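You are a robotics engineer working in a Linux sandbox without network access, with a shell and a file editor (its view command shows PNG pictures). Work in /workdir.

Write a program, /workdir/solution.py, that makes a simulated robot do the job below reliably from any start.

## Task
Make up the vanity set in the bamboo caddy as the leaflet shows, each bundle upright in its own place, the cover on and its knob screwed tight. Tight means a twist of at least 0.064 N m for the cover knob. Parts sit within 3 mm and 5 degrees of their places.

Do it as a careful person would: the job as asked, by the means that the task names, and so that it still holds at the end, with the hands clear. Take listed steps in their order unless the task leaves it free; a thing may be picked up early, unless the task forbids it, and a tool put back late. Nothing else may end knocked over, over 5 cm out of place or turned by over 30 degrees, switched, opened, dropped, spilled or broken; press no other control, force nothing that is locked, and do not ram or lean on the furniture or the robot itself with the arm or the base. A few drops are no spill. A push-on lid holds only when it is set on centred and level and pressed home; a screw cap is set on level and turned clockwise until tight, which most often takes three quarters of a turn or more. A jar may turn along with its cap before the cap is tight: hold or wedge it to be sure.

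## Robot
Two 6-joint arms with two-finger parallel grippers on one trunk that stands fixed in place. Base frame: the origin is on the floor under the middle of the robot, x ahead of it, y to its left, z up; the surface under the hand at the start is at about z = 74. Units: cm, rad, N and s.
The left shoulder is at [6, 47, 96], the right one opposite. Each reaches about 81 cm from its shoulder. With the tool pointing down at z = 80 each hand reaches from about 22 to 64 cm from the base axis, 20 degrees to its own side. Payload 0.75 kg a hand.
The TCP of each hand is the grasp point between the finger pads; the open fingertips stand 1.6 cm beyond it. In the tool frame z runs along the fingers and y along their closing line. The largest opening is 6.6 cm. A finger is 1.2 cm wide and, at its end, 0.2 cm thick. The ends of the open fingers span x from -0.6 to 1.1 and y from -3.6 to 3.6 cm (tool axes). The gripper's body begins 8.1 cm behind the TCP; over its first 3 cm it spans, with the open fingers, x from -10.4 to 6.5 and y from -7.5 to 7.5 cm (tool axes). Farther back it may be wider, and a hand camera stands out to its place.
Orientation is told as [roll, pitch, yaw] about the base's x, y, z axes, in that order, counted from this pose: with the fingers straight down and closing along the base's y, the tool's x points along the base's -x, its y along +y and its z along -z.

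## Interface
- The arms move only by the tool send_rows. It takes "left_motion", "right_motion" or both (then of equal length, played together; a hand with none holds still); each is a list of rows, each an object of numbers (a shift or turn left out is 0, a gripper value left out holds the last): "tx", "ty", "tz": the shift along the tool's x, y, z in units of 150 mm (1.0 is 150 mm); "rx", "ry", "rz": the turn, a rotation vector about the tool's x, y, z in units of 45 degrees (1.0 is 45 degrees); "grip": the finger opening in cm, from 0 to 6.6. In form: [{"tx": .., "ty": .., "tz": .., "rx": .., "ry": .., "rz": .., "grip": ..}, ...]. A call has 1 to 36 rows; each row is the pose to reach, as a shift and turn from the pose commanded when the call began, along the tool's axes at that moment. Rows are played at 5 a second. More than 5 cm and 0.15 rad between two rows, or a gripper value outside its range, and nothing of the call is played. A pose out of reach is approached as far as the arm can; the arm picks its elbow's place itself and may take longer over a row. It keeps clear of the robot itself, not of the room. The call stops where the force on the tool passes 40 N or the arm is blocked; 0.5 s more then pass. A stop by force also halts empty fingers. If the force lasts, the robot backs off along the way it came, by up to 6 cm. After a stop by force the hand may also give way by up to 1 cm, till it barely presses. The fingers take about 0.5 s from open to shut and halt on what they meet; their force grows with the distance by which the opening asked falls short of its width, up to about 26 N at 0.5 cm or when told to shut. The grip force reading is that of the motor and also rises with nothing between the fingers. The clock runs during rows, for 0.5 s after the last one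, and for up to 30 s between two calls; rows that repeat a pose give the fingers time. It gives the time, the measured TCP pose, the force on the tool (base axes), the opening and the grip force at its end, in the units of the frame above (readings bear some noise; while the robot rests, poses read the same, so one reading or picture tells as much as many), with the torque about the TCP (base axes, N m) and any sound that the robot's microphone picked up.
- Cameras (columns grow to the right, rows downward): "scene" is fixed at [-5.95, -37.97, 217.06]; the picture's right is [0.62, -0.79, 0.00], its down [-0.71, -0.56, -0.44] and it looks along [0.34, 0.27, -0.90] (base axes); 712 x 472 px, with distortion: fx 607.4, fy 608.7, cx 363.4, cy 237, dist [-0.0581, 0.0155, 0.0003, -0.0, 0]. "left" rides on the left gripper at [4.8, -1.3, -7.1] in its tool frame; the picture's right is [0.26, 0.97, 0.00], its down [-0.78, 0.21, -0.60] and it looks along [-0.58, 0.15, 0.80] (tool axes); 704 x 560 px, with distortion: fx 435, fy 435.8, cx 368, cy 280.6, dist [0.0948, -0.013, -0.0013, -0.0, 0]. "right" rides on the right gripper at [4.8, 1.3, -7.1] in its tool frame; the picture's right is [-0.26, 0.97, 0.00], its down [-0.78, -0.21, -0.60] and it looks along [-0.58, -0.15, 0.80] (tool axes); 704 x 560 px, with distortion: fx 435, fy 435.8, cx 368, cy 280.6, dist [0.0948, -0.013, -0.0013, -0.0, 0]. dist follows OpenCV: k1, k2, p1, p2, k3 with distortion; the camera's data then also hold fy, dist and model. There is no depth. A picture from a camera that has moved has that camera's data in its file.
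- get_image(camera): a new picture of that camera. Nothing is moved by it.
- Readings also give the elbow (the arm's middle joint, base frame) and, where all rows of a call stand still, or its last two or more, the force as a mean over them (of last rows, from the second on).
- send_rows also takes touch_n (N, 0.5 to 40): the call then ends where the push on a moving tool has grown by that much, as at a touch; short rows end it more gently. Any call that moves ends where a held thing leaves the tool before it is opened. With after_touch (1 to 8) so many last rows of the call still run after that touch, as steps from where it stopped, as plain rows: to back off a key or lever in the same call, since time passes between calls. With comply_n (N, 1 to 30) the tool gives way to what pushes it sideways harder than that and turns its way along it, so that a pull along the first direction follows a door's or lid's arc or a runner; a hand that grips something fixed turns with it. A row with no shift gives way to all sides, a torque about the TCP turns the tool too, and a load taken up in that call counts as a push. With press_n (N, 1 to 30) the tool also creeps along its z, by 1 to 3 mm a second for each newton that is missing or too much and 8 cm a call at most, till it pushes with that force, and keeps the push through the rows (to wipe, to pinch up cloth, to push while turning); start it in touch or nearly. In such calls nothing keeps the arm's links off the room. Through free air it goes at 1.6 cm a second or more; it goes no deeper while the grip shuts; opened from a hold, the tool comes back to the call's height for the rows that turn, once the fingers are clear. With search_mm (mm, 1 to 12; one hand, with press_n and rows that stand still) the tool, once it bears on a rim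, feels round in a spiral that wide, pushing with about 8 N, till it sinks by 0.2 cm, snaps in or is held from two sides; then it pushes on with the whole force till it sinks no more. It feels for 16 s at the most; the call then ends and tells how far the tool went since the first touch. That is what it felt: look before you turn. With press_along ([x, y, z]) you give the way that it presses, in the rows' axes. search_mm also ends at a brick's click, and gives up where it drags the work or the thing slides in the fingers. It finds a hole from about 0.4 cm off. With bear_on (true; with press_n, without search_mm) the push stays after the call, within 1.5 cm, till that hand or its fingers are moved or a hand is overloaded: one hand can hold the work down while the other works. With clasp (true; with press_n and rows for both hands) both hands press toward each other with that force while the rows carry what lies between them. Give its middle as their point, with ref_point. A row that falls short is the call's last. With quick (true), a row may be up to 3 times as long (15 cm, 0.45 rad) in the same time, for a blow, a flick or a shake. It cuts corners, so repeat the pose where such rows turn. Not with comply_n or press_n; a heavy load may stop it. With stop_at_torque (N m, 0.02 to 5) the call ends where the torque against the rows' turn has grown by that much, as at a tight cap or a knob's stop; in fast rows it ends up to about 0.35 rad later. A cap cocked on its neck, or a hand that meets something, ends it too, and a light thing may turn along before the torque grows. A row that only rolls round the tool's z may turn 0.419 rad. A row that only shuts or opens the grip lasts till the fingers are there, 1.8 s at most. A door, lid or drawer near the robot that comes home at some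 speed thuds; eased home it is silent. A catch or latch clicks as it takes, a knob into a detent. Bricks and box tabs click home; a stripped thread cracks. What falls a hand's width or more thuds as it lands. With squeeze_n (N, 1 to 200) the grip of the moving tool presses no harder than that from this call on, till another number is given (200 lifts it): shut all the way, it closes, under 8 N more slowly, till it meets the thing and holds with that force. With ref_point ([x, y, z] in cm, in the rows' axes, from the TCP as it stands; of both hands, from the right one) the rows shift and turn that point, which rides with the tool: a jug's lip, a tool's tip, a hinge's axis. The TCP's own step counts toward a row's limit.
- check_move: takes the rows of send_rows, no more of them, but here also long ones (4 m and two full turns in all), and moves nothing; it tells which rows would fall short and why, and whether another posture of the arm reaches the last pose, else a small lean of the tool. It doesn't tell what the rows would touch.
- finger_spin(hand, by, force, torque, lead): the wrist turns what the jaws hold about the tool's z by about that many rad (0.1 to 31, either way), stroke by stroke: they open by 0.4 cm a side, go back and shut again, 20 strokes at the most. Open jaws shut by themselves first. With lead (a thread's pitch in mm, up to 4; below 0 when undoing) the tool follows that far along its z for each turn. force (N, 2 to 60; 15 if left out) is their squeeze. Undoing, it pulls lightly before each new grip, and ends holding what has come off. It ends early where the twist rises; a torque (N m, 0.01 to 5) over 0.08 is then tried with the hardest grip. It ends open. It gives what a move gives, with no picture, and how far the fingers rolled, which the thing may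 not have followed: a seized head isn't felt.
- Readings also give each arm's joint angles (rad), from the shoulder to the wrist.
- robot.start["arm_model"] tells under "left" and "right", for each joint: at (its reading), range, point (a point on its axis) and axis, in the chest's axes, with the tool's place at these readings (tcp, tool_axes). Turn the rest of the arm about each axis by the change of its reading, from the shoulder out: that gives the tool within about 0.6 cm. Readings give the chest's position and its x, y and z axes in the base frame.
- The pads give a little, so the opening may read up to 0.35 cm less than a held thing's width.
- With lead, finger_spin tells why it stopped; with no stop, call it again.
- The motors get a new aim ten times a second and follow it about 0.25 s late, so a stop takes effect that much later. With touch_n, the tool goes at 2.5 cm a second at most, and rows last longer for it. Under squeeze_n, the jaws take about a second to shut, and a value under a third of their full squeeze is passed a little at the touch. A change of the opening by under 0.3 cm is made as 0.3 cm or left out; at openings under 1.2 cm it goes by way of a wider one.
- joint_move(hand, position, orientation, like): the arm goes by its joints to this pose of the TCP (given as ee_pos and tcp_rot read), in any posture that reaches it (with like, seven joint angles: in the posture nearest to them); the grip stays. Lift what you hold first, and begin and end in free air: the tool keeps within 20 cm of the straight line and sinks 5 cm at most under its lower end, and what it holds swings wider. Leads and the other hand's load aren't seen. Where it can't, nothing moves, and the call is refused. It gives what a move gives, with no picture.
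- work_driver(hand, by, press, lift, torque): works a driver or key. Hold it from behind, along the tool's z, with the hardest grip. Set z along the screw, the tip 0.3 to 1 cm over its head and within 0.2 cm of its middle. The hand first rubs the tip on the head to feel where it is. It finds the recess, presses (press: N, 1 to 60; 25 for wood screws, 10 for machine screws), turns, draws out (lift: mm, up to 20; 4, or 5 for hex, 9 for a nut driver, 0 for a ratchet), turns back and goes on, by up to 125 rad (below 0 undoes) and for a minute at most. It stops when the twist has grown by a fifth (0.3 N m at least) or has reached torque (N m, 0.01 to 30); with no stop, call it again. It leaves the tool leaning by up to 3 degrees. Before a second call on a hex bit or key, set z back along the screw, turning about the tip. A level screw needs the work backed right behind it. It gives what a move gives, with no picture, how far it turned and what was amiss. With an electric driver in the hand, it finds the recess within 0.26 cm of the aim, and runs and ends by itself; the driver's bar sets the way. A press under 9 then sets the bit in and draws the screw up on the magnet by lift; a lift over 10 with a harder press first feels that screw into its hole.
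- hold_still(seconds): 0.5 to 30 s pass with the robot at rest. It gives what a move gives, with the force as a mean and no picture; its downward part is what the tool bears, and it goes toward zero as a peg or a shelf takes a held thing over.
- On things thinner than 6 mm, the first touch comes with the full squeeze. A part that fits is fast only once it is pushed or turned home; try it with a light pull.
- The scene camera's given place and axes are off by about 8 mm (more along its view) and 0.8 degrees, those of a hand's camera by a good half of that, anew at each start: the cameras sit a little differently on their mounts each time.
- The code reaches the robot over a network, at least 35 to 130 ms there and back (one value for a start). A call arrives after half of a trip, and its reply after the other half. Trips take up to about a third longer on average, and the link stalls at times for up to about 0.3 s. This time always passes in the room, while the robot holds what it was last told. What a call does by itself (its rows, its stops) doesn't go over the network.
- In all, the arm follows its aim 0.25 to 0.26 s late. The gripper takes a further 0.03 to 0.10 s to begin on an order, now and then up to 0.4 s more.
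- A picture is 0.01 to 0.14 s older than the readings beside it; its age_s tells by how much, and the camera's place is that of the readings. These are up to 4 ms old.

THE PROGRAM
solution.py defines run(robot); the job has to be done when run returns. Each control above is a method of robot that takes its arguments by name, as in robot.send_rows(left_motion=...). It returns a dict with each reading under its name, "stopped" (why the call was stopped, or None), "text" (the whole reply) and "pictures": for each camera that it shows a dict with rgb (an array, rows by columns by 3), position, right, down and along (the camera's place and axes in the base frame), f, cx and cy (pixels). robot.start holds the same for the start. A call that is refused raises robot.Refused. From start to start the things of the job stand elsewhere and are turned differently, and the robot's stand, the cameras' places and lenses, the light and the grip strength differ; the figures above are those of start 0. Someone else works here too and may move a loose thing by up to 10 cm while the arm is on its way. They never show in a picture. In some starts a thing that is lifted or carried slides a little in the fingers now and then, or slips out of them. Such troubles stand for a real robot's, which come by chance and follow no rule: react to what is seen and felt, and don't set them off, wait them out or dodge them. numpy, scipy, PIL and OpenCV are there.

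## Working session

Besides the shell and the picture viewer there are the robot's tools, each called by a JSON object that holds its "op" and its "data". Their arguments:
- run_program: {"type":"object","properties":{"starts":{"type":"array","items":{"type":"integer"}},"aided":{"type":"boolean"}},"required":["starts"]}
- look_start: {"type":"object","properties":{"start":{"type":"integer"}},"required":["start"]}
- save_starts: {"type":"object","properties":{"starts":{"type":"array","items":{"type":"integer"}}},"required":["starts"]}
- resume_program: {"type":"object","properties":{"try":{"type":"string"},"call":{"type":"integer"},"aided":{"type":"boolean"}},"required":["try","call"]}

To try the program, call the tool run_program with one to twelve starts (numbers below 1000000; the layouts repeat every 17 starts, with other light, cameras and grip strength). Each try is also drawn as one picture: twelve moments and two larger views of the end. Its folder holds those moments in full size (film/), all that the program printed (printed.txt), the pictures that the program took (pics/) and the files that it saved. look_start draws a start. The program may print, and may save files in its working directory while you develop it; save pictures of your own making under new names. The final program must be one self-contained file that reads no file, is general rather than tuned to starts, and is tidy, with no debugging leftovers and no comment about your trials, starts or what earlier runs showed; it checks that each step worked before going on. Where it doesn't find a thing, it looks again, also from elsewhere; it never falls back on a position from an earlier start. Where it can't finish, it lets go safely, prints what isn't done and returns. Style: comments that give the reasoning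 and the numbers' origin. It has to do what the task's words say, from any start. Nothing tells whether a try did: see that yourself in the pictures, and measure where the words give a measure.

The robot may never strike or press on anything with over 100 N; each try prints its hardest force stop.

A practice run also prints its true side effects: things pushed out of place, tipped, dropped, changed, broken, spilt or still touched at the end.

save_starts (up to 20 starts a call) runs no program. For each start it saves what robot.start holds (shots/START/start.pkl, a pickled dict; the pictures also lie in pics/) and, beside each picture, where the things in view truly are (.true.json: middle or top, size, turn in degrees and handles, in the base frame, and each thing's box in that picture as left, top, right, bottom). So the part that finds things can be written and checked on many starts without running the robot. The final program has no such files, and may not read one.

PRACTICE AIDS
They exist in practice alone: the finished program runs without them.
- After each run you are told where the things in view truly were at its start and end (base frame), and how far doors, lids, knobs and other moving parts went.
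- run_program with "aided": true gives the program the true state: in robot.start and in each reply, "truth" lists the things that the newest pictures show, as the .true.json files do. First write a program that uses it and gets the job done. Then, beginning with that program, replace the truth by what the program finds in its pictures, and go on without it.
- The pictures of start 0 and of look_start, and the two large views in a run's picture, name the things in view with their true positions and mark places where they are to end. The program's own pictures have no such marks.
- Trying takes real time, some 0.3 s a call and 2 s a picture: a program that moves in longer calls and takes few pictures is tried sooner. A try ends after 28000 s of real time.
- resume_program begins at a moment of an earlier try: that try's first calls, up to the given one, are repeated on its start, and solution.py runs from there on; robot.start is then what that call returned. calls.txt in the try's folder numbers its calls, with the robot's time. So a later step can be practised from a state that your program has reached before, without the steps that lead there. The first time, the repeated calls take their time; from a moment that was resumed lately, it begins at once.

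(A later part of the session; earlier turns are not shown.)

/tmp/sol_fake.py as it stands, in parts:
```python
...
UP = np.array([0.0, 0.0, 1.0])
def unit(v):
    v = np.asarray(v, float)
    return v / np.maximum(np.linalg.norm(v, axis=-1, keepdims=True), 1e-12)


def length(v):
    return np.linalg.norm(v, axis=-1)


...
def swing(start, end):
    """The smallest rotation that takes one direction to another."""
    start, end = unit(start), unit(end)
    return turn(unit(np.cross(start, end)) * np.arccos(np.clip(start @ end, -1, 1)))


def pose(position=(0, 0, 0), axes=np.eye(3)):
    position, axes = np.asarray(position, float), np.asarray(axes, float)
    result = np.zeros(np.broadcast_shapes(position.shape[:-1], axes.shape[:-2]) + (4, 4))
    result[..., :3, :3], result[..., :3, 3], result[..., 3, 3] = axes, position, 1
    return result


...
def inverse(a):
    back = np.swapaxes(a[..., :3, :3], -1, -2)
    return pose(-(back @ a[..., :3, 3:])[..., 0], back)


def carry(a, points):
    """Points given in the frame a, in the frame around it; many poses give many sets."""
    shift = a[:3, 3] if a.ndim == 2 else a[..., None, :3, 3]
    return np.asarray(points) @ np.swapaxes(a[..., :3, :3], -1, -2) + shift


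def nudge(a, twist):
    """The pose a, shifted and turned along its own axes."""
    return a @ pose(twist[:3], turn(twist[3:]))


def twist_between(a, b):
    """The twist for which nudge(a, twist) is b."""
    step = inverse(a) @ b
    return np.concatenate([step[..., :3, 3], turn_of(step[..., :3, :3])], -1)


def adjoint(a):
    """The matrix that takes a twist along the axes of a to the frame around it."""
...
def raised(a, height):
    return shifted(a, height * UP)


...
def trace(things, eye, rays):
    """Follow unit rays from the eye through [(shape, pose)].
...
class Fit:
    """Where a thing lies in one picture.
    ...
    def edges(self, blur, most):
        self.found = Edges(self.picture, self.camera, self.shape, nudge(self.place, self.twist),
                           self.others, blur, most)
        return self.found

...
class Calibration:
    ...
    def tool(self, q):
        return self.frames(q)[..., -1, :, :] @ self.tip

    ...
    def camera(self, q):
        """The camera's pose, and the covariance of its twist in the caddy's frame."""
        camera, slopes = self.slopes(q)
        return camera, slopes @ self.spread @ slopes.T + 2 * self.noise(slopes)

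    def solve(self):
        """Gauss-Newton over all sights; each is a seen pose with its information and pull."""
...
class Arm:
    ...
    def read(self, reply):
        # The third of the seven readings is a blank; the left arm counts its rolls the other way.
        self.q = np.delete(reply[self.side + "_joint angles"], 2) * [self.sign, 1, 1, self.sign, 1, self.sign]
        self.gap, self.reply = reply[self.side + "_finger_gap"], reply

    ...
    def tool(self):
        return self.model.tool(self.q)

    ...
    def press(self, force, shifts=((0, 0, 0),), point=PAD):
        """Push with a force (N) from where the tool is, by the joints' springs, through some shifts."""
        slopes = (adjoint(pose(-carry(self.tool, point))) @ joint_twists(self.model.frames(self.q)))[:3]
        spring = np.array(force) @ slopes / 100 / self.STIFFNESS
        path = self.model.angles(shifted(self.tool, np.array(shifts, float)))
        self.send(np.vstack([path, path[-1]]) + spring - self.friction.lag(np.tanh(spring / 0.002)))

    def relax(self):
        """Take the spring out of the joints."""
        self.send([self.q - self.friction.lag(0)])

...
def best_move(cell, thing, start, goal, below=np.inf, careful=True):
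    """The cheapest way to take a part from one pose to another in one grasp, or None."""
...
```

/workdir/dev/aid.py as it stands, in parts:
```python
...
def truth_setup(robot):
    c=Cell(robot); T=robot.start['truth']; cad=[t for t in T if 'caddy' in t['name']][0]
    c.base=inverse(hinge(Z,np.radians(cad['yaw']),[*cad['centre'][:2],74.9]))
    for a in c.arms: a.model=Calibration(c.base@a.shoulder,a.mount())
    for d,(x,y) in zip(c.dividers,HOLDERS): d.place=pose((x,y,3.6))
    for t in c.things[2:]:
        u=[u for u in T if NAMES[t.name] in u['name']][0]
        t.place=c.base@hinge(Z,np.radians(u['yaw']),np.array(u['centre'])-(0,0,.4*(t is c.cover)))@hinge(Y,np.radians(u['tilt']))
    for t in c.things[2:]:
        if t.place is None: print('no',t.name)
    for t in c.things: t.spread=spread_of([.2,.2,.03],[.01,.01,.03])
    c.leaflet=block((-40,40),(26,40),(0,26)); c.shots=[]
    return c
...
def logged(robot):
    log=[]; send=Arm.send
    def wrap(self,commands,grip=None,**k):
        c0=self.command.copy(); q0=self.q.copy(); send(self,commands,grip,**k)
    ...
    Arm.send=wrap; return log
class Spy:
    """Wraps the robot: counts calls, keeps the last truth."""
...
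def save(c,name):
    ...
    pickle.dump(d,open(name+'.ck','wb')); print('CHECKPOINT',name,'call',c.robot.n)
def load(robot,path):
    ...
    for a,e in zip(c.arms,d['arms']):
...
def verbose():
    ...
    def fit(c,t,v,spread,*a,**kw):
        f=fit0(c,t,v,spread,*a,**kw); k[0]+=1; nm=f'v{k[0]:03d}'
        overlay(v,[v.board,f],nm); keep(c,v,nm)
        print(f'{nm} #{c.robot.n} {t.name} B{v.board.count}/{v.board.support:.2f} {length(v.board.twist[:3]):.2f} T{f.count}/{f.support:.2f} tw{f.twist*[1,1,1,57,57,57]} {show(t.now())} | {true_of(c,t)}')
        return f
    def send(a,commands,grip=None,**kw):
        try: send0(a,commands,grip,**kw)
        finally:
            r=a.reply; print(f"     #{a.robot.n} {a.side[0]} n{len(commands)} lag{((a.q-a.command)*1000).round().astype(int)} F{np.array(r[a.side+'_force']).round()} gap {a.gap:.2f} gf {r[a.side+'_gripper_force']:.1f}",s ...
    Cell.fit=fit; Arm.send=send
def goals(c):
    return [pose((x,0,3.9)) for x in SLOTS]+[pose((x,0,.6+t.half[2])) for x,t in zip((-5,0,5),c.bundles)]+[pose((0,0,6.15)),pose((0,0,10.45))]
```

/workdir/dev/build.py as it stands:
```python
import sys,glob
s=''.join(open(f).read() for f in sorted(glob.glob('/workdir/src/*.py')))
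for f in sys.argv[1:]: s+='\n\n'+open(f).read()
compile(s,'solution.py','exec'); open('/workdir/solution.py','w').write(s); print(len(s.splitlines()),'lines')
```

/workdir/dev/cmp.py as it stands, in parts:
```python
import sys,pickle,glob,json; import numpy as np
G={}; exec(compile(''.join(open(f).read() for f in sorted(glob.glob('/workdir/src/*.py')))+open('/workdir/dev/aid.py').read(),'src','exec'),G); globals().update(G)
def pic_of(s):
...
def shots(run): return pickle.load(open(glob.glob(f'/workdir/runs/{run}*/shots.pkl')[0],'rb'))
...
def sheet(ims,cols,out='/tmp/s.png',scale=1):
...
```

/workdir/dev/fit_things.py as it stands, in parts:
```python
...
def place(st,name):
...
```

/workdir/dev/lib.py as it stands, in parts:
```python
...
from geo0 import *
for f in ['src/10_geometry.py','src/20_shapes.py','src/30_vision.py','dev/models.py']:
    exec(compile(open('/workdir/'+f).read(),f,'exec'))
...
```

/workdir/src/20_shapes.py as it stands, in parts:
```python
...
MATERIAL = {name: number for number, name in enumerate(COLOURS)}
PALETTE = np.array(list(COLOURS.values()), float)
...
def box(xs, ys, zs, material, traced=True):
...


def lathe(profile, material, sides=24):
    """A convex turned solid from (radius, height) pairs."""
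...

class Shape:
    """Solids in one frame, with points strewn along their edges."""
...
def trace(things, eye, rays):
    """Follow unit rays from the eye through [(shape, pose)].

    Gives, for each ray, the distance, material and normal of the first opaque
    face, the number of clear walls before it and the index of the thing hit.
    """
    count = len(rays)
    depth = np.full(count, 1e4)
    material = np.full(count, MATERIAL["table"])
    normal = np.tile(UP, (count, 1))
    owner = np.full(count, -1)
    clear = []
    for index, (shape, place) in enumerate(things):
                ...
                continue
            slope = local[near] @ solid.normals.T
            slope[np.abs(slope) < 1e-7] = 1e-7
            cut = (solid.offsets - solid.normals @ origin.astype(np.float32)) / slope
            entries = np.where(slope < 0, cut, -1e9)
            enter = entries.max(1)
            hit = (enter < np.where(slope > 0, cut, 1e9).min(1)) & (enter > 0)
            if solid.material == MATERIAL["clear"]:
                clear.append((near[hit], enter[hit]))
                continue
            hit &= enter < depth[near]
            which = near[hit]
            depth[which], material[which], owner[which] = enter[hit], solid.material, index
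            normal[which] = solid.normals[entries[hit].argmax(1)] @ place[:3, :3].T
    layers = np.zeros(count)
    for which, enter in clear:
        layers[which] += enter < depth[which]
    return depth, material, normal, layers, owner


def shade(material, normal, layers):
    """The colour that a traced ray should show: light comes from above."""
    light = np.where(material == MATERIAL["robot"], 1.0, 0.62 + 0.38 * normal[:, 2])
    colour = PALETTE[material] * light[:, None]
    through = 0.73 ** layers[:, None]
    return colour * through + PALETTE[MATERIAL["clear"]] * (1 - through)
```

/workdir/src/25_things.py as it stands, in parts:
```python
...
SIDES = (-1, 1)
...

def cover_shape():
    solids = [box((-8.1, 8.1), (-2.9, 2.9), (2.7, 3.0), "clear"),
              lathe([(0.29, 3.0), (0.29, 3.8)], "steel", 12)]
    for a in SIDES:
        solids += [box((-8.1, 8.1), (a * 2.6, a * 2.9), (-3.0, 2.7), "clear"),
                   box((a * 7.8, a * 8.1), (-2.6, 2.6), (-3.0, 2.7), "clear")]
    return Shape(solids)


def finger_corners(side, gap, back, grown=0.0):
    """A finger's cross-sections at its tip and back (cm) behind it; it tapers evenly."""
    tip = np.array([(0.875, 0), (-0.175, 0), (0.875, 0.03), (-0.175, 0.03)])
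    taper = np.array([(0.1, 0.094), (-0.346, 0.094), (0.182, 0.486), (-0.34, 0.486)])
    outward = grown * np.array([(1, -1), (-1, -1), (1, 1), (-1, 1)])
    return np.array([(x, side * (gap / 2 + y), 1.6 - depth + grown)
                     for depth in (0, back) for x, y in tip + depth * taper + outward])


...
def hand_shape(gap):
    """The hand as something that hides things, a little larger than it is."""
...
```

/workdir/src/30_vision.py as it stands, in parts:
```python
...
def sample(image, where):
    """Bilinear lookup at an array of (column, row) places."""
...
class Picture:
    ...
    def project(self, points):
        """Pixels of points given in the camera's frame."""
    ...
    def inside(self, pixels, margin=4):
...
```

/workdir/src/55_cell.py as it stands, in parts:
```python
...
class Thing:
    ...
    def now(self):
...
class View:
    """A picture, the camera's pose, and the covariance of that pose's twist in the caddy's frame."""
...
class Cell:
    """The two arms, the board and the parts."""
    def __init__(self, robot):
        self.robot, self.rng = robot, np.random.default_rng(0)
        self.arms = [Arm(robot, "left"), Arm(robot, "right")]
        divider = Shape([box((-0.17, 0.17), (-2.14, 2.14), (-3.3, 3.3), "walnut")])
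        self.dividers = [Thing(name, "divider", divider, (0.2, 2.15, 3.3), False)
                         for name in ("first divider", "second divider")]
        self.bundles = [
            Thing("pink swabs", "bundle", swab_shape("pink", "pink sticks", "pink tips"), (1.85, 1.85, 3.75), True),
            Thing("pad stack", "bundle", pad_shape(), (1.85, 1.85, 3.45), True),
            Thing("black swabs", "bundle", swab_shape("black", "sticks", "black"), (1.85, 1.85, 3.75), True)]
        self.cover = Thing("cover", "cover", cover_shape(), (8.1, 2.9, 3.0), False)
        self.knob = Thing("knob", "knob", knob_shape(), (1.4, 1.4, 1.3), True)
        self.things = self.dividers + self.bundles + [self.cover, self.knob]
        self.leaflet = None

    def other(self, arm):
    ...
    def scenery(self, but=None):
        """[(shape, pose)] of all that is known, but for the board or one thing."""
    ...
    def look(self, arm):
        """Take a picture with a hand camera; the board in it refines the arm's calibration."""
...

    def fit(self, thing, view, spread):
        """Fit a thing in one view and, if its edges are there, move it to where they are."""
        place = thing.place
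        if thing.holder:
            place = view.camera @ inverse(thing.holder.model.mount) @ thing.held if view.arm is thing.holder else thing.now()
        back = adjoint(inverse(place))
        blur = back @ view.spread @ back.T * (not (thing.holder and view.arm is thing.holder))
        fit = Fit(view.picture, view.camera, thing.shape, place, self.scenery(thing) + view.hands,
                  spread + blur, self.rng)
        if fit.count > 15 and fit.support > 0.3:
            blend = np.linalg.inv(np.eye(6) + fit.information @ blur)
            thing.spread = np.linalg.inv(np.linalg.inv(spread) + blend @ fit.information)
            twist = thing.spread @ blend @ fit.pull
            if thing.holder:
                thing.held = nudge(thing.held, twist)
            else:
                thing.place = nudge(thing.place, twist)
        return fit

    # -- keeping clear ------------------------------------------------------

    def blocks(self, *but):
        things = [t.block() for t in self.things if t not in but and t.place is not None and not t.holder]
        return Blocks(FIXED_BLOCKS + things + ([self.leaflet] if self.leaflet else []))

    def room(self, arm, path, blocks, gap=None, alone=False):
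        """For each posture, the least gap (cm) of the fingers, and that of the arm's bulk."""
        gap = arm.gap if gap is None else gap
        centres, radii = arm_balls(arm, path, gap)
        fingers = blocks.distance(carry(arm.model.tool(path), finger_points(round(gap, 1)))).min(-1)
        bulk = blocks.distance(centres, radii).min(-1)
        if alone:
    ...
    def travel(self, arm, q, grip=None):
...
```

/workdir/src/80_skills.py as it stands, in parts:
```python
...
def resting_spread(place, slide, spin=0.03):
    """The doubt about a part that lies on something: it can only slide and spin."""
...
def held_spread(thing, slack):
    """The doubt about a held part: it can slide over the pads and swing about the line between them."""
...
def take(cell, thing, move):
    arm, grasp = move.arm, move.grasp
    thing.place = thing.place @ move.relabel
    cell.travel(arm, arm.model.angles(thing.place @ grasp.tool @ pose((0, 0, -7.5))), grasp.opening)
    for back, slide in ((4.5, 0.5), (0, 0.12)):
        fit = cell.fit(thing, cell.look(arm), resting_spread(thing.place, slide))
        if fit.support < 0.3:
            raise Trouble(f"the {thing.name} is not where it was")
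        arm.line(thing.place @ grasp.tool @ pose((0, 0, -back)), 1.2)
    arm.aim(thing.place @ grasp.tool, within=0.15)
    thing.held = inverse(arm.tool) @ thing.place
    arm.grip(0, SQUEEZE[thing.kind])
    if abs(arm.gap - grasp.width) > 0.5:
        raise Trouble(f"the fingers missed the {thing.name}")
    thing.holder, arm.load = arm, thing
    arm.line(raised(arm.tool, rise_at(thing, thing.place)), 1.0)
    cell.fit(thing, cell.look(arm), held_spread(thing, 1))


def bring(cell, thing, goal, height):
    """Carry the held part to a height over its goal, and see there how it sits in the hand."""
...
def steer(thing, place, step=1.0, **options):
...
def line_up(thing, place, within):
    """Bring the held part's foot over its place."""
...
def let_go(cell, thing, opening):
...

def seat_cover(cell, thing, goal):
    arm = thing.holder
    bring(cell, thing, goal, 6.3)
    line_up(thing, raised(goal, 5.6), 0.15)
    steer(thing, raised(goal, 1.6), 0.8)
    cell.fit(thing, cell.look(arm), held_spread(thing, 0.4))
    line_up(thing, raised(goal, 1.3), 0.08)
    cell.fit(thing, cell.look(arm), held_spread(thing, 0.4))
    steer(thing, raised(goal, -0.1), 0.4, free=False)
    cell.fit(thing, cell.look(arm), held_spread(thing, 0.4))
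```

```bash
cd /workdir && python3 - <<'EOF'
import re
p='src/25_things.py'; s=open(p).read()
a=s.index('def cover_shape'); b=s.index('def finger_corners')
s=s[:a]+'''def cover_shape():
    """Thin sheets just inside the rounded edges. The lower rim drowns in its own shadow."""
    sheets = [box((-8.05, 8.05), (-2.85, 2.85), (2.85, 2.87), "clear")]
    for a in SIDES:
        sheets += [box((-8.05, 8.05), (a * 2.84, a * 2.85), (-2.7, 2.85), "clear"),
                   box((a * 8.04, a * 8.05), (-2.84, 2.84), (-2.7, 2.85), "clear")]
    # Each edge is traced once: the top's outline, and the corners of the long walls.
    sheets[0].edges = [e for e in sheets[0].edges if sheets[0].points[list(e[:2]), 2].min() > 2.86]
    for wall in sheets[1::2]:
        wall.edges = [e for e in wall.edges if np.ptp(wall.points[list(e[:2]), 2]) and abs(wall.points[e[0], 1]) > 2.845]
    for wall in sheets[2::2]:
        wall.edges = []
    return Shape(sheets + [lathe([(0.29, 2.9), (0.29, 3.9)], "steel", 12)])


'''+s[b:]
open(p,'w').write(s)
p='src/20_shapes.py'; s=open(p).read()
s=s.replace('''                clear.append((near[hit], enter[hit]))
''','''                rise = solid.normals[entries[hit].argmax(1)] @ place[2, :3]
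                clear.append((near[hit], enter[hit], 0.74 + 0.26 * rise))
''')
s=s.replace('''    layers = np.zeros(count)
    for which, enter in clear:
        layers[which] += enter < depth[which]
''','''    layers = np.zeros((count, 2))
    for which, enter, light in clear:
        layers[which] += np.c_[np.ones(len(which)), light] * (enter < depth[which])[:, None]
''')
s=s.replace('''    through = 0.73 ** layers[:, None]
    return colour * through + PALETTE[MATERIAL["clear"]] * (1 - through)''','''    walls, glow = layers[:, :1], layers[:, 1:]
    through = 0.73 ** walls
    return colour * through + PALETTE[MATERIAL["clear"]] * glow / np.maximum(walls, 1) * (1 - through)''')
s=s.replace("the number of clear walls before it and the index","the number and summed light of the clear walls before it, and the index")
open(p,'w').write(s)
p='src/55_cell.py'; s=open(p).read()
s=s.replace("(8.1, 2.9, 3.0)","(8.1, 2.9, 2.9)"); open(p,'w').write(s)
p='dev/aid.py'; s=open(p).read()
s=s.replace(".4*(t is c.cover)",".5*(t is c.cover)").replace("pose((0,0,6.15)),pose((0,0,10.45))","pose((0,0,6.05)),pose((0,0,10.25))"); open(p,'w').write(s)
EOF
cat >> dev/cmp.py <<'EOF'
class NoRobot:
    start=pickle.load(open('/workdir/shots/3/start.pkl','rb'))
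def cell_of(s):
    c=Cell(NoRobot)
    for t in c.things: t.place=s['things'][t.name]
    v=View(pic_of(s),s['camera'],s['spread'],[(hand_shape(g),t) for g,t in zip(s['gaps'],s['tools'])]); v.arm=None
    return c,v
def marks(v,fits):
    im=v.picture.rgb.copy()
    for f in fits:
        if f.count:
            for p,g in zip(f.found.pixels,f.good): x,y=np.round(p).astype(int); im[y:y+2,x:x+2]=(0,255,0) if g else (255,0,0)
    return im
EOF
cat > /tmp/a.py <<'EOF'
exec(open('/workdir/dev/cmp.py').read())
S=shots('008')[:12]+[s for s in shots('009') if s['tag'] in ('v022','v026','v035','v036')]; P=pose((-0.03,10.52,2.9)); rng=np.random.default_rng(1); ims=[]
for s in S:
    c,v=cell_of(s); out=[]
    for k in range(4):
        c.cover.place=nudge(P,rng.normal(size=6)*[.4,.4,0,0,0,.03]); f=c.fit(c.cover,v,resting_spread(P,.5)); out.append(f"{twist_between(P,c.cover.place)[[0,1,5]]*[1,1,57]} {f.support:.2f}")
    print(s['tag'],f.count,np.sqrt(np.diag(c.cover.spread))[:2] if f.count else '',*out); ims.append(marks(v,[f]))
sheet([ims[i] for i in (0,3,8,10,14,15)],3,scale=.72)
EOF
python3 /tmp/a.py
```

```text
cal 254 [0.05 0.06] [-0.71 -0.48 -0.02] 0.61 [-0.72 -0.49  0.02] 0.62 [-0.72 -0.49 -0.03] 0.62 [-0.73 -0.49  0.1 ] 0.62
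cal 262 [0.04 0.04] [-0.1  -0.19  0.09] 0.76 [-0.08 -0.19  0.07] 0.76 [-0.08 -0.19 -0.09] 0.73 [-0.08 -0.19 -0.05] 0.74
cal 199 [0.02 0.04] [ 0.05 -0.08  0.09] 0.86 [ 0.05 -0.09  0.1 ] 0.85 [ 0.05 -0.08  0.1 ] 0.85 [ 0.05 -0.08  0.12] 0.85
cal 252 [0.03 0.08] [ 0.   -0.88  0.07] 0.52 [-0.   -2.39  0.09] 0.52 [-0.01 -0.12 -0.1 ] 0.79 [ 0.09 -2.28 -0.56] 0.51
cal 160 [0.04 0.04] [-0.11 -0.09 -0.08] 0.77 [-0.11 -0.09 -0.13] 0.77 [-0.11 -0.09 -0.08] 0.76 [-0.11 -0.09 -0.08] 0.77
cal 125 [0.02 0.02] [ 0.04 -0.14  0.09] 1.00 [ 0.04 -0.13  0.11] 1.00 [ 0.04 -0.13  0.08] 1.00 [ 0.04 -0.14  0.1 ] 1.00
cal 208 [0.06 0.06] [ 0.3  -0.42 -0.65] 0.51 [ 0.34 -0.41 -0.1 ] 0.53 [ 0.28 -0.4  -0.46] 0.54 [ 0.29 -0.4  -0.34] 0.53
cal 211 [0.04 0.06] [ 0.18 -0.41 -0.58] 0.62 [ 0.14 -0.41 -0.23] 0.61 [ 0.19 -0.41 -0.77] 0.62 [ 0.14 -0.43 -0.18] 0.58
cal 202 [0.07 0.03] [ 0.14 -0.13 -0.1 ] 0.56 [ 0.13 -0.12 -0.13] 0.57 [ 0.06 -0.12 -0.13] 0.58 [ 0.1  -0.13 -0.2 ] 0.57
cal 172 [0.05 0.04] [ 0.11 -0.3  -0.44] 0.49 [ 0.12 -0.3  -0.53] 0.53 [ 0.13 -0.3  -0.81] 0.60 [ 0.04 -0.31 -1.79] 0.54
cal 191 [0.08 0.07] [ 0.9  -0.9  -2.65] 0.53 [ 0.15 -0.12  0.26] 0.62 [ 0.91 -0.88 -2.39] 0.56 [ 0.93 -0.93 -2.61] 0.50
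cal 232 [0.05 0.02] [ 0.18 -0.01 -0.17] 0.81 [ 0.18 -0.01 -0.18] 0.82 [ 0.19 -0.01 -0.17] 0.82 [ 0.18 -0.01 -0.18] 0.82
v022 102 [0.04 0.04] [-0.66 -0.36 -0.23] 0.61 [-0.15 -0.35 -0.19] 0.77 [-0.15 -0.35 -0.18] 0.76 [ 0.34 -0.35 -0.15] 0.73
v026 41 [0.04 0.05] [-0.39 -0.43 -0.11] 0.78 [-0.69 -0.42 -0.1 ] 0.81 [-0.39 -0.43 -0.04] 0.78 [-0.38 -0.42 -0.15] 0.78
v035 161 [0.06 0.02] [-0.34 -0.11 -0.22] 0.60 [-0.36 -0.11 -0.24] 0.58 [-0.35 -0.11 -0.23] 0.58 [-0.33 -0.11 -0.26] 0.60
v036 168 [0.06 0.01] [-0.16 -0.06 -0.04] 0.71 [-0.33 -0.06 -0.06] 0.73 [-0.37 -0.06 -0.05] 0.73 [-0.37 -0.06 -0.05] 0.74
```

View /tmp/s.png

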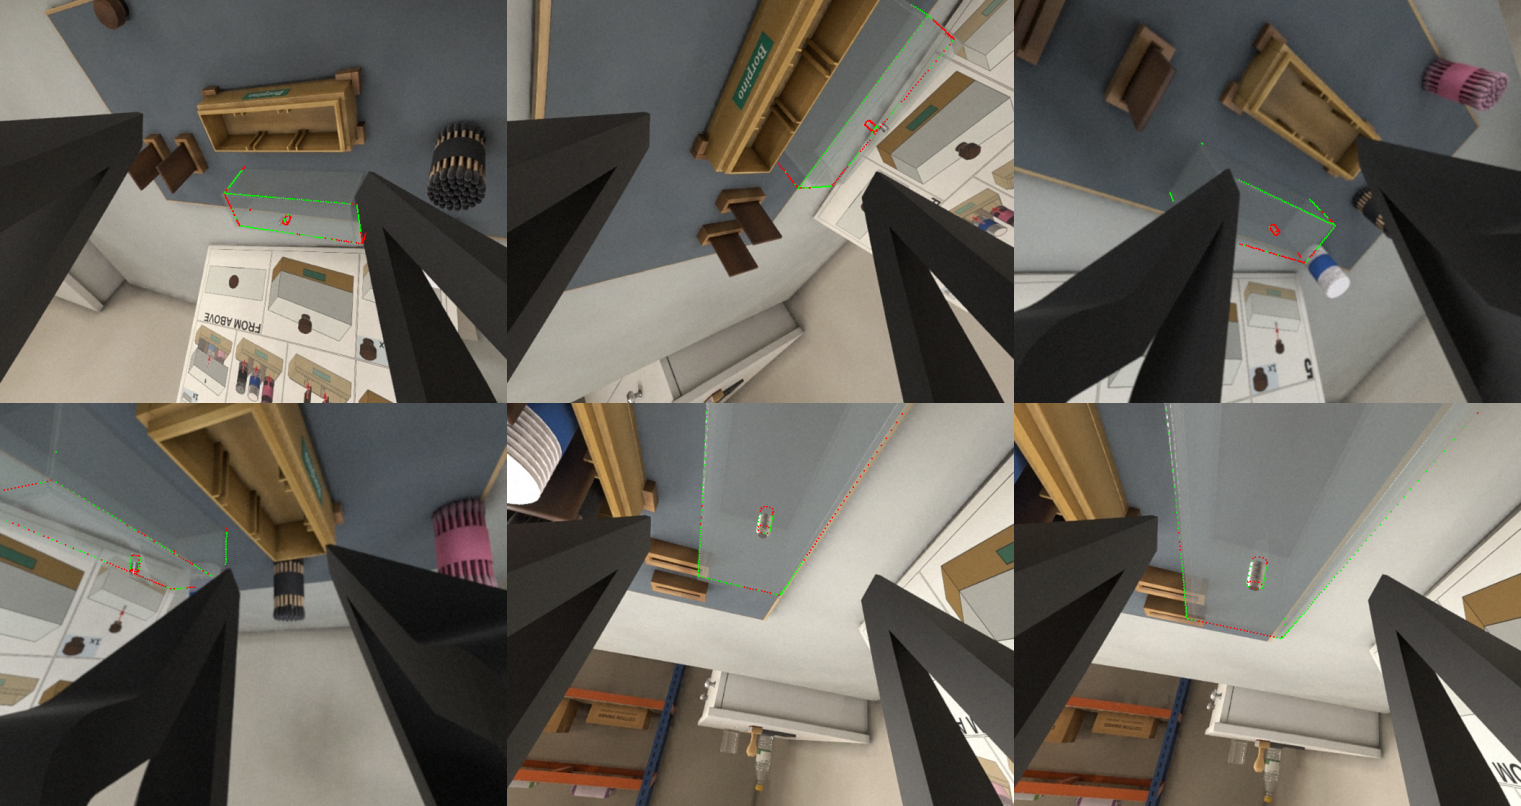

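```bash
cd /workdir && python3 - <<'EOF'
p='src/25_things.py'; s=open(p).read()
s=s.replace('''    return Shape(sheets + [lathe([(0.29, 2.9), (0.29, 3.9)], "steel", 12)])
''','''    return Shape(sheets + [STUD])
''').replace('''def cover_shape():''','''STUD = lathe([(0.29, 2.9), (0.29, 3.9)], "steel", 12)
STUD.edges = []  # it mirrors light and dark, so it is sought as a patch


def cover_shape():''')
open(p,'w').write(s)
p='src/30_vision.py'; s=open(p).read()
s+='''

class StudFit:
    """Where the cover's stud shows: a patch of its outline that differs from all around it."""

    GRAIN = 0.04  # cm a pixel in the patch

    def __init__(self, picture, camera, place, others, spread):
        self.information, self.pull, self.support = np.zeros((6, 6)), np.zeros(6), 0.0
        middle = carry(place, STUD.middle)
        distance, ray = length(middle - camera[:3, 3]), unit(middle - camera[:3, 3])
        self.visible = (ray @ camera[:3, 2] > 0.5 and picture.inside(picture.project(ray @ camera[:3, :3]), 20)
                        and trace(others, camera[:3, 3], unit(carry(place, STUD.points) - camera[:3, 3]))[0].min() > distance)
        if not self.visible:
            return
        across = (camera[:3, :3] @ swing(UP, ray @ camera[:3, :3]))[:, :2].T
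        slopes = across @ place[:3, :3] @ adjoint(pose(-STUD.middle))[:3]
        doubt = slopes @ spread @ slopes.T + 0.05 ** 2 * np.eye(2)
        reach = int((min(3.5 * np.sqrt(doubt.diagonal().max()), 4) + 1.5) / self.GRAIN)
        grid = np.stack(np.meshgrid(*[np.arange(-reach, reach + 1) * self.GRAIN] * 2), -1)
        patch = sample(picture.smooth, picture.project(carry(inverse(camera), middle + grid @ across)))
        patch = np.clip(60 * np.log(patch + picture.floor) - 90, 0, 255).astype(np.uint8)
        odd = cv2.absdiff(patch, cv2.medianBlur(patch, 45)).mean(-1, dtype=np.float32) / 60
        odd = np.minimum(cv2.morphologyEx(odd, cv2.MORPH_CLOSE, np.ones((3, 3))) / 0.12, 1)
        outline = cv2.convexHull(np.float32((carry(place, STUD.points) - middle) @ across.T / self.GRAIN + 25))
        inner = cv2.fillConvexPoly(np.zeros((51, 51), np.float32), np.int32(16 * outline), 1, shift=4)
        ring = cv2.dilate(inner, cv2.getStructuringElement(cv2.MORPH_ELLIPSE, (15, 15))) - inner
        score = cv2.filter2D(odd, -1, inner / inner.sum() - ring / ring.sum())
        best = (score - 0.012 * np.einsum("ijk,kl,ijl->ij", grid, np.linalg.inv(doubt), grid)).argmax()
        self.support, self.offset = score.flat[best], grid.reshape(-1, 2)[best]
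        self.pixel = picture.project(carry(inverse(camera), middle + self.offset @ across))
        if self.support > 0.3:
            self.information, self.pull = slopes.T @ slopes / 0.06 ** 2, slopes.T @ self.offset / 0.06 ** 2
'''
open(p,'w').write(s)
EOF
cat > /tmp/a.py <<'EOF'
exec(open('/workdir/dev/cmp.py').read())
S=shots('008')+shots('009'); P=pose((-0.03,10.52,2.9)); rng=np.random.default_rng(1); ims=[]
for s in S:
    c,v=cell_of(s); out=[]
    if s['tag']>'v036': P=raised(s['things']['cover'],-.1)
    for k in range(3):
        Q=nudge(P,rng.normal(size=6)*[.4,.4,0,0,0,.03]); sp=resting_spread(P,.5); f=StudFit(v.picture,v.camera,Q,c.scenery(c.cover)+v.hands,sp)
        if not f.visible: break
        tw=np.linalg.solve(np.linalg.inv(sp)+f.information,f.pull); out.append(f"{twist_between(P,nudge(Q,tw))[:2]} {f.support:.2f}")
    else:
        print(s['tag'],v.camera[:3,3],*out); x,y=f.pixel.astype(int); im=cv2.copyMakeBorder(s['rgb'],50,50,50,50,0)[y:y+100,x:x+100].copy(); im[49:52,49:52]=(255,0,0); ims.append(im)
sheet(ims,7,scale=2)
EOF
python3 /tmp/a.py
```

```text
cal [-16.3  -14.02  28.33] [0.06 0.04] 0.51 [0.05 0.05] 0.50 [ 0.02 -0.02] 0.49
cal [-15.63  -3.36  33.81] [ 0.01 -0.15] 0.47 [-0.05 -0.2 ] 0.47 [ 0.05 -0.13] 0.47
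cal [ -7.07 -18.1   18.69] [0.11 0.38] 0.37 [0.16 0.51] 0.37 [0.13 0.37] 0.37
cal [ 12.25 -11.96  30.33] [ 0.06 -0.08] 0.46 [ 0.07 -0.1 ] 0.46 [ 0.1  -0.14] 0.46
cal [  5.16 -13.22  30.62] [ 0.06 -0.1 ] 0.50 [ 0.06 -0.12] 0.50 [ 0.06 -0.08] 0.50
cal [20.9   1.06 26.5 ] [ 0.14 -0.03] 0.33 [ 0.09 -0.02] 0.33 [ 0.15 -0.05] 0.33
cal [11.07 -5.25 26.08] [ 0.06 -0.04] 0.55 [ 0.08 -0.1 ] 0.54 [ 0.09 -0.13] 0.53
cal [16.87 -6.67 14.04] [-0.03  0.05] 0.45 [-0.07  0.09] 0.45 [-0.1  0.1] 0.45
cal [22.58 11.36 18.34] [ 0.17 -0.03] 0.53 [ 0.15 -0.03] 0.53 [ 0.17 -0.02] 0.53
v022 [-5.63 -0.79 20.98] [ 0.05 -0.14] 0.52 [ 0.07 -0.05] 0.53 [ 0.05 -0.08] 0.53
v035 [-11.49   9.2   15.16] [ 0.03 -0.06] 0.74 [ 0.04 -0.07] 0.75 [-0.02 -0.09] 0.73
v036 [-10.23   9.6   11.88] [ 0.02 -0.09] 0.73 [-0.05 -0.07] 0.72 [ 0.02 -0.1 ] 0.74
v037 [-8.03  9.61 11.34] [0.36 0.05] 0.51 [0.09 0.01] 0.54 [-0.05 -0.02] 0.58
v038 [-7.95 -1.3  17.92] [0.05 0.04] 0.73 [0.35 0.06] 0.60 [ 0.1  -0.02] 0.74
v039 [-7.97 -0.93 13.53] [-0.12  0.07] 0.50 [0.11 0.08] 0.47 [0.21 0.06] 0.46
v040 [-7.94 -1.13 13.12] [-0.17 -0.08] 0.47 [-0.4  -0.09] 0.51 [-0.26 -0.07] 0.48
v041 [-7.82 -1.12 12.44] [-0.41 -0.05] 0.42 [-0.16  0.03] 0.38 [-0.74 -0.13] 0.47
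v042 [-10.56  -0.78  16.23] [-0.36 -0.02] 0.35 [-0.72 -0.02] 0.35 [-0.76 -0.02] 0.34
```

View /tmp/s.png

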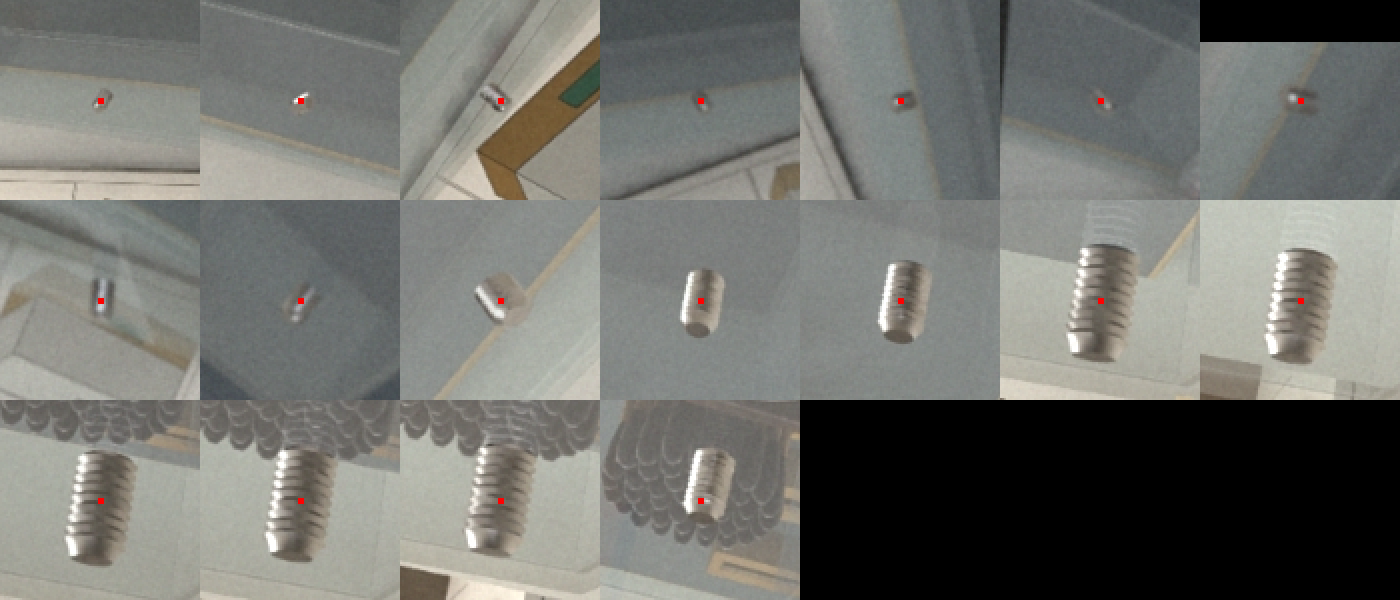

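```bash
cd /workdir && python3 - <<'EOF'
p='src/55_cell.py'; s=open(p).read()
a=s.index('    def fit(self, thing, view, spread):'); b=s.index('    # -- keeping clear')
s=s[:a]+'''    def fit(self, thing, view, spread):
        """Fit a thing in one view and, if it is there, move it to where it is. Tells whether it is."""
        own = thing.holder is not None and thing.holder is view.arm
        place = view.camera @ inverse(view.arm.model.mount) @ thing.held if own else thing.now()
        back = adjoint(inverse(place))
        blur = back @ view.spread @ back.T * (not own)
        others = self.scenery(thing) + view.hands
        information, pull, twist, found = np.zeros((6, 6)), np.zeros(6), np.zeros(6), False
        if thing is self.cover:
            stud = StudFit(view.picture, view.camera, place, others, spread + blur)
            information, pull, found = stud.information, stud.pull, stud.support > 0.3
        doubt = np.linalg.inv(np.linalg.inv(spread + blur) + information)
        twist = doubt @ pull
        fit = Fit(view.picture, view.camera, thing.shape, nudge(place, twist), others, doubt, self.rng)
        if fit.count > 15 and fit.support > 0.3:
            # The cover's edges lie in bands 3 mm wide, and it is chance which side of them shows.
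            trust = 0.02 if thing is self.cover else 1.0
            information = information + trust * fit.information
            pull = pull + trust * (fit.pull + fit.information @ twist)
            found = found or thing is not self.cover
        blend = np.linalg.inv(np.eye(6) + information @ blur)
        thing.spread = np.linalg.inv(np.linalg.inv(spread) + blend @ information)
        twist = thing.spread @ blend @ pull
        if thing.holder:
            thing.held = nudge(thing.held, twist)
        else:
            thing.place = nudge(thing.place, twist)
        fit.seen_it, fit.moved = found, twist
        return fit

'''+s[b:]
open(p,'w').write(s)
p='src/80_skills.py'; s=open(p).read()
s=s.replace("if fit.support < 0.3:","if not fit.seen_it:")
a=s.index('def seat_cover')
s=s[:a]+'''def seat_cover(cell, thing, goal):
    arm = thing.holder
    bring(cell, thing, goal, 6.3)
    line_up(thing, raised(goal, 5.6), 0.15)
    steer(thing, raised(goal, 1.7), 0.8)
    cell.fit(thing, cell.look(arm), held_spread(thing, 0.4))
    line_up(thing, raised(goal, 1.4), 0.1)
    steer(thing, raised(goal, 0.0), 0.4, free=False)
    for sway in (0.0, 0.4, 0.7, 1.0):
        off = goal[:3, 3] - thing.now()[:3, 3]
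        shifts = [(off[0] + sway * np.sin(a), off[1] + 0.4 * sway * np.sin(2 * a), 0) for a in np.linspace(0, 2 * np.pi, 13)]
        arm.press((0, 0, -5), shifts if sway else shifts[:2])
        if thing.now()[2, 3] < goal[2, 3] + 0.15:
            break
    cell.fit(thing, cell.look(arm), held_spread(thing, 0.4))
    arm.relax()
'''
open(p,'w').write(s)
p='dev/aid.py'; s=open(p).read()
s=s.replace("tw{f.twist*[1,1,1,57,57,57]}","tw{f.moved*[1,1,1,57,57,57]}").replace("""F{np.array(r[a.side+'_force']).round()} gap""","""F{np.array(r[a.side+'_force']).round()} M{np.array(r[a.side+'_wrist_torque'])} gap""")
open(p,'w').write(s)
EOF
cat > dev/e3.py <<'EOF'
def run(robot):
    robot=Spy(robot); c=load(robot,'009_start3/done4'); verbose(); log=logged(Spy); c.cover.place=raised(c.cover.place,-.1)
    try:
        G=goals(c)
        for k in (5,6):
            t=c.things[k]; g=G[k]
            m=best_move(c,t,t.place,g); print(t.name,m.arm.side,m.cost,m.grasp.tool[:3,2:].T)
            o=c.other(m.arm)
            if length(o.q-o.park)>.2: c.travel(o,o.park)
            take(c,t,m); save(c,f'took{k}')
            if k==6: break
            {'divider':insert_divider,'bundle':insert_bundle,'cover':seat_cover}[t.kind](c,t,m.goal); save(c,f'in{k}')
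            let_go(c,t,m.grasp.opening); c.fit(t,c.look(m.arm),resting_spread(t.place,.2)); save(c,f'done{k}')
        arm=m.arm; g=m.goal
        bring(c,t,g,2.2); line_up(t,raised(g,1.4),.07); c.fit(t,c.look(arm),held_spread(t,.4)); line_up(t,raised(g,1.3),.07); save(c,'over')
        steer(t,raised(g,.3),.3,free=False); c.fit(t,c.look(arm),held_spread(t,.4)); arm.press((0,0,-3)); c.fit(t,c.look(arm),held_spread(t,.4)); save(c,'on')
    finally: pickle.dump(c.shots,open('shots.pkl','wb')); pickle.dump(log,open('log.pkl','wb'))
EOF
python3 dev/build.py dev/aid.py dev/e3.py; tail -3 runs/009_start3/calls.txt | cut -c1-200
```

```text
1458 lines
194 335.1 s send_rows
195 337.6 s send_rows
196 337.7 s get_image
```

{"op": "resume_program", "data": {"try": "009_start3", "call": 170, "aided": true}}

```text
start 3: the program ran to its end; ended at 377 s after 50 calls; force stops 0; side effects: vanity knob is still touched; picture: runs/010_start3/film.png
truly, at the start (base frame, cm): divider middle [49.2, -13.7, 78.5], turned -87.0 degrees; divider middle [49.6, -19.7, 78.5], turned -87.0 degrees; pink swab bundle middle [30.6, 12.2, 78.6], turned 175.0 degrees; blue banded pad stack middle [57.4, 17.7, 78.3], turned 51.0 degrees; black swab bundle middle [46.4, 17.7, 78.6], turned -122.0 degrees; clear cover middle [53.9, 1.6, 78.3], turned -87.0 degrees; cover knob middle [31.9, -15.0, 76.2], turned 95.0 degrees; bamboo caddy middle [43.4, 1.0, 76.9], turned -87.0 degrees; vanity set kitting board middle [44.4, 1.0, 75.2], turned -87.0 degrees
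truly, at the end (base frame, cm): divider middle [43.3, 3.5, 78.8], turned -87.0 degrees; divider middle [43.6, -1.5, 78.8], turned -87.0 degrees; pink swab bundle middle [43.2, 5.8, 79.2], turned 61.0 degrees; blue banded pad stack middle [43.5, 1.1, 78.9], turned -12.0 degrees; black swab bundle middle [43.6, -3.9, 79.2], turned 87.0 degrees; clear cover middle [43.4, 1.0, 81.5], turned -87.0 degrees; cover knob middle [43.4, 1.0, 85.8], turned -176.0 degrees; bamboo caddy middle [43.4, 1.0, 76.9], turned -87.0 degrees; vanity set kitting board middle [44.4, 1.0, 75.2], turned -87.0 degrees; vanity set leaflet middle [76.2, 1.3, 87.3], turned -75.0 degrees
2.32   1.3 ] tilt 0 yaw 182
     #204 r n7 lag[  8 -10  -4  -3   6   1] F[-1. -0.  1.] M[-0.02  0.03  0.  ] gap 4.62 gf 0.0 [ 14.16 -13.65   5.92]
v009 #205 knob B209/0.90 0.02 T200/0.76 tw[-0.02  0.01 -0.01  0.04 -0.04 -0.35] [ 15.34 -12.4    1.28] tilt(-0.0,0.1) yaw 46.4 | true [ 15.38 -12.32   1.3 ] tilt 0 yaw 182
     #206 r n9 lag[ 7 -9 -7 -2  4 -8] F[-0. -0.  2.] M[-0.06  0.06  0.04] gap 4.62 gf 0.1 [ 15.21 -12.36   1.7 ]
     #207 r n3 lag[ 5 -9 -7 -1  4 -4] F[0. 1. 3.] M[-0.03  0.02 -0.04] gap 2.65 gf 8.3 [ 15.26 -12.31   1.69]
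     #208 r n2 lag[ 5 -9 -7 -1  4 -4] F[-1.  2.  4.] M[-0.07  0.01 -0.01] gap 2.65 gf 9.6 [ 15.26 -12.31   1.69]
     #209 r n7 lag[ 2 16 -3  3  3  2] F[ 0.  1. -3.] M[ 0.05 -0.03 -0.02] gap 2.65 gf 9.4 [ 15.22 -12.21   4.33] tilt(0.5,0.2) yaw 45.5
v010 #210 knob B166/0.79 0.08 T184/0.61 tw[ 0.01 -0.12  0.03 -0.04 -0.23 -0.08] [ 15.15 -12.15   4.37] tilt(0.6,0.3) yaw 45.4 | true [ 15.19 -12.11   4.4 ] tilt 0 yaw 181
CHECKPOINT took6 call 210
     #211 r n30 lag[ 6 -3  4 -2  2  7] F[-3. -4.  0.] M[ 0.09  0.01 -0.02] gap 2.65 gf 9.0 [ 0.1  -0.07 12.  ] tilt(-0.3,0.3) yaw -45.3
v011 #212 knob B273/0.48 0.08 T187/0.66 tw[ 0.02  0.    0.01 -0.16 -0.71  0.32] [ 0.1  -0.09 12.02] tilt(-0.7,1.0) yaw -45.0 | true [ 0.09 -0.11 12.1 ] tilt 0 yaw -89
     #213 r n5 lag[-3 25 -3  0  4 -1] F[ 4.  4. -1.] M[-0.06  0.   -0.03] gap 2.65 gf 9.4 [ 0.18  0.03 11.26] tilt(-0.3,0.2) yaw -45.2
     #214 r n3 lag[-4 26  5 -4  8  7] F[ 2.  1. -2.] M[ 0.07 -0.03 -0.06] gap 2.65 gf 8.7 [ 0.14  0.06 11.5 ] tilt(-0.3,0.1) yaw -45.2
     #215 r n3 lag[-2 27  0 -4 13  8] F[ 0. -0. -2.] M[ 0.04 -0.03  0.  ] gap 2.65 gf 9.3 [-0.   -0.05 11.64] tilt(-0.3,0.1) yaw -45.0
v012 #216 knob B267/0.48 0.01 T185/0.68 tw[-0.   -0.   -0.    0.08  0.12 -0.2 ] [ 0.   -0.05 11.64] tilt(-0.2,-0.0) yaw -45.2 | true [ 0.   0.  11.7] tilt 1 yaw -90
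CHECKPOINT over call 216
     #217 r n8 lag[ 4 -6 -7 -1 12  0] F[ 0. -1.  2.] M[-0.06  0.03 -0.01] gap 2.65 gf 8.9 [-0.02  0.05 11.01] tilt(0.2,-0.2) yaw -44.7
v013 #218 knob B287/0.47 0.06 T187/0.62 tw[-0.    0.   -0.   -0.06  0.03  0.08] [-0.02  0.04 11.01] tilt(0.3,-0.2) yaw -44.7 | true [ 0.  0. 11.] tilt 1 yaw -89
     #219 r n2 lag[ 1 -5 -9 -2 -1  3] F[1. 2. 3.] M[-0.06 -0.01  0.  ] gap 2.65 gf 8.7 [-0.02 -0.02 10.91] tilt(0.3,0.0) yaw -44.7
v014 #220 knob B299/0.48 0.06 T185/0.64 tw[ 0.   -0.    0.01  0.13 -0.79 -0.16] [-0.02 -0.02 10.91] tilt(-0.4,0.5) yaw -44.8 | true [ 0.   0.  10.9] tilt 0 yaw -89
CHECKPOINT on call 220
```

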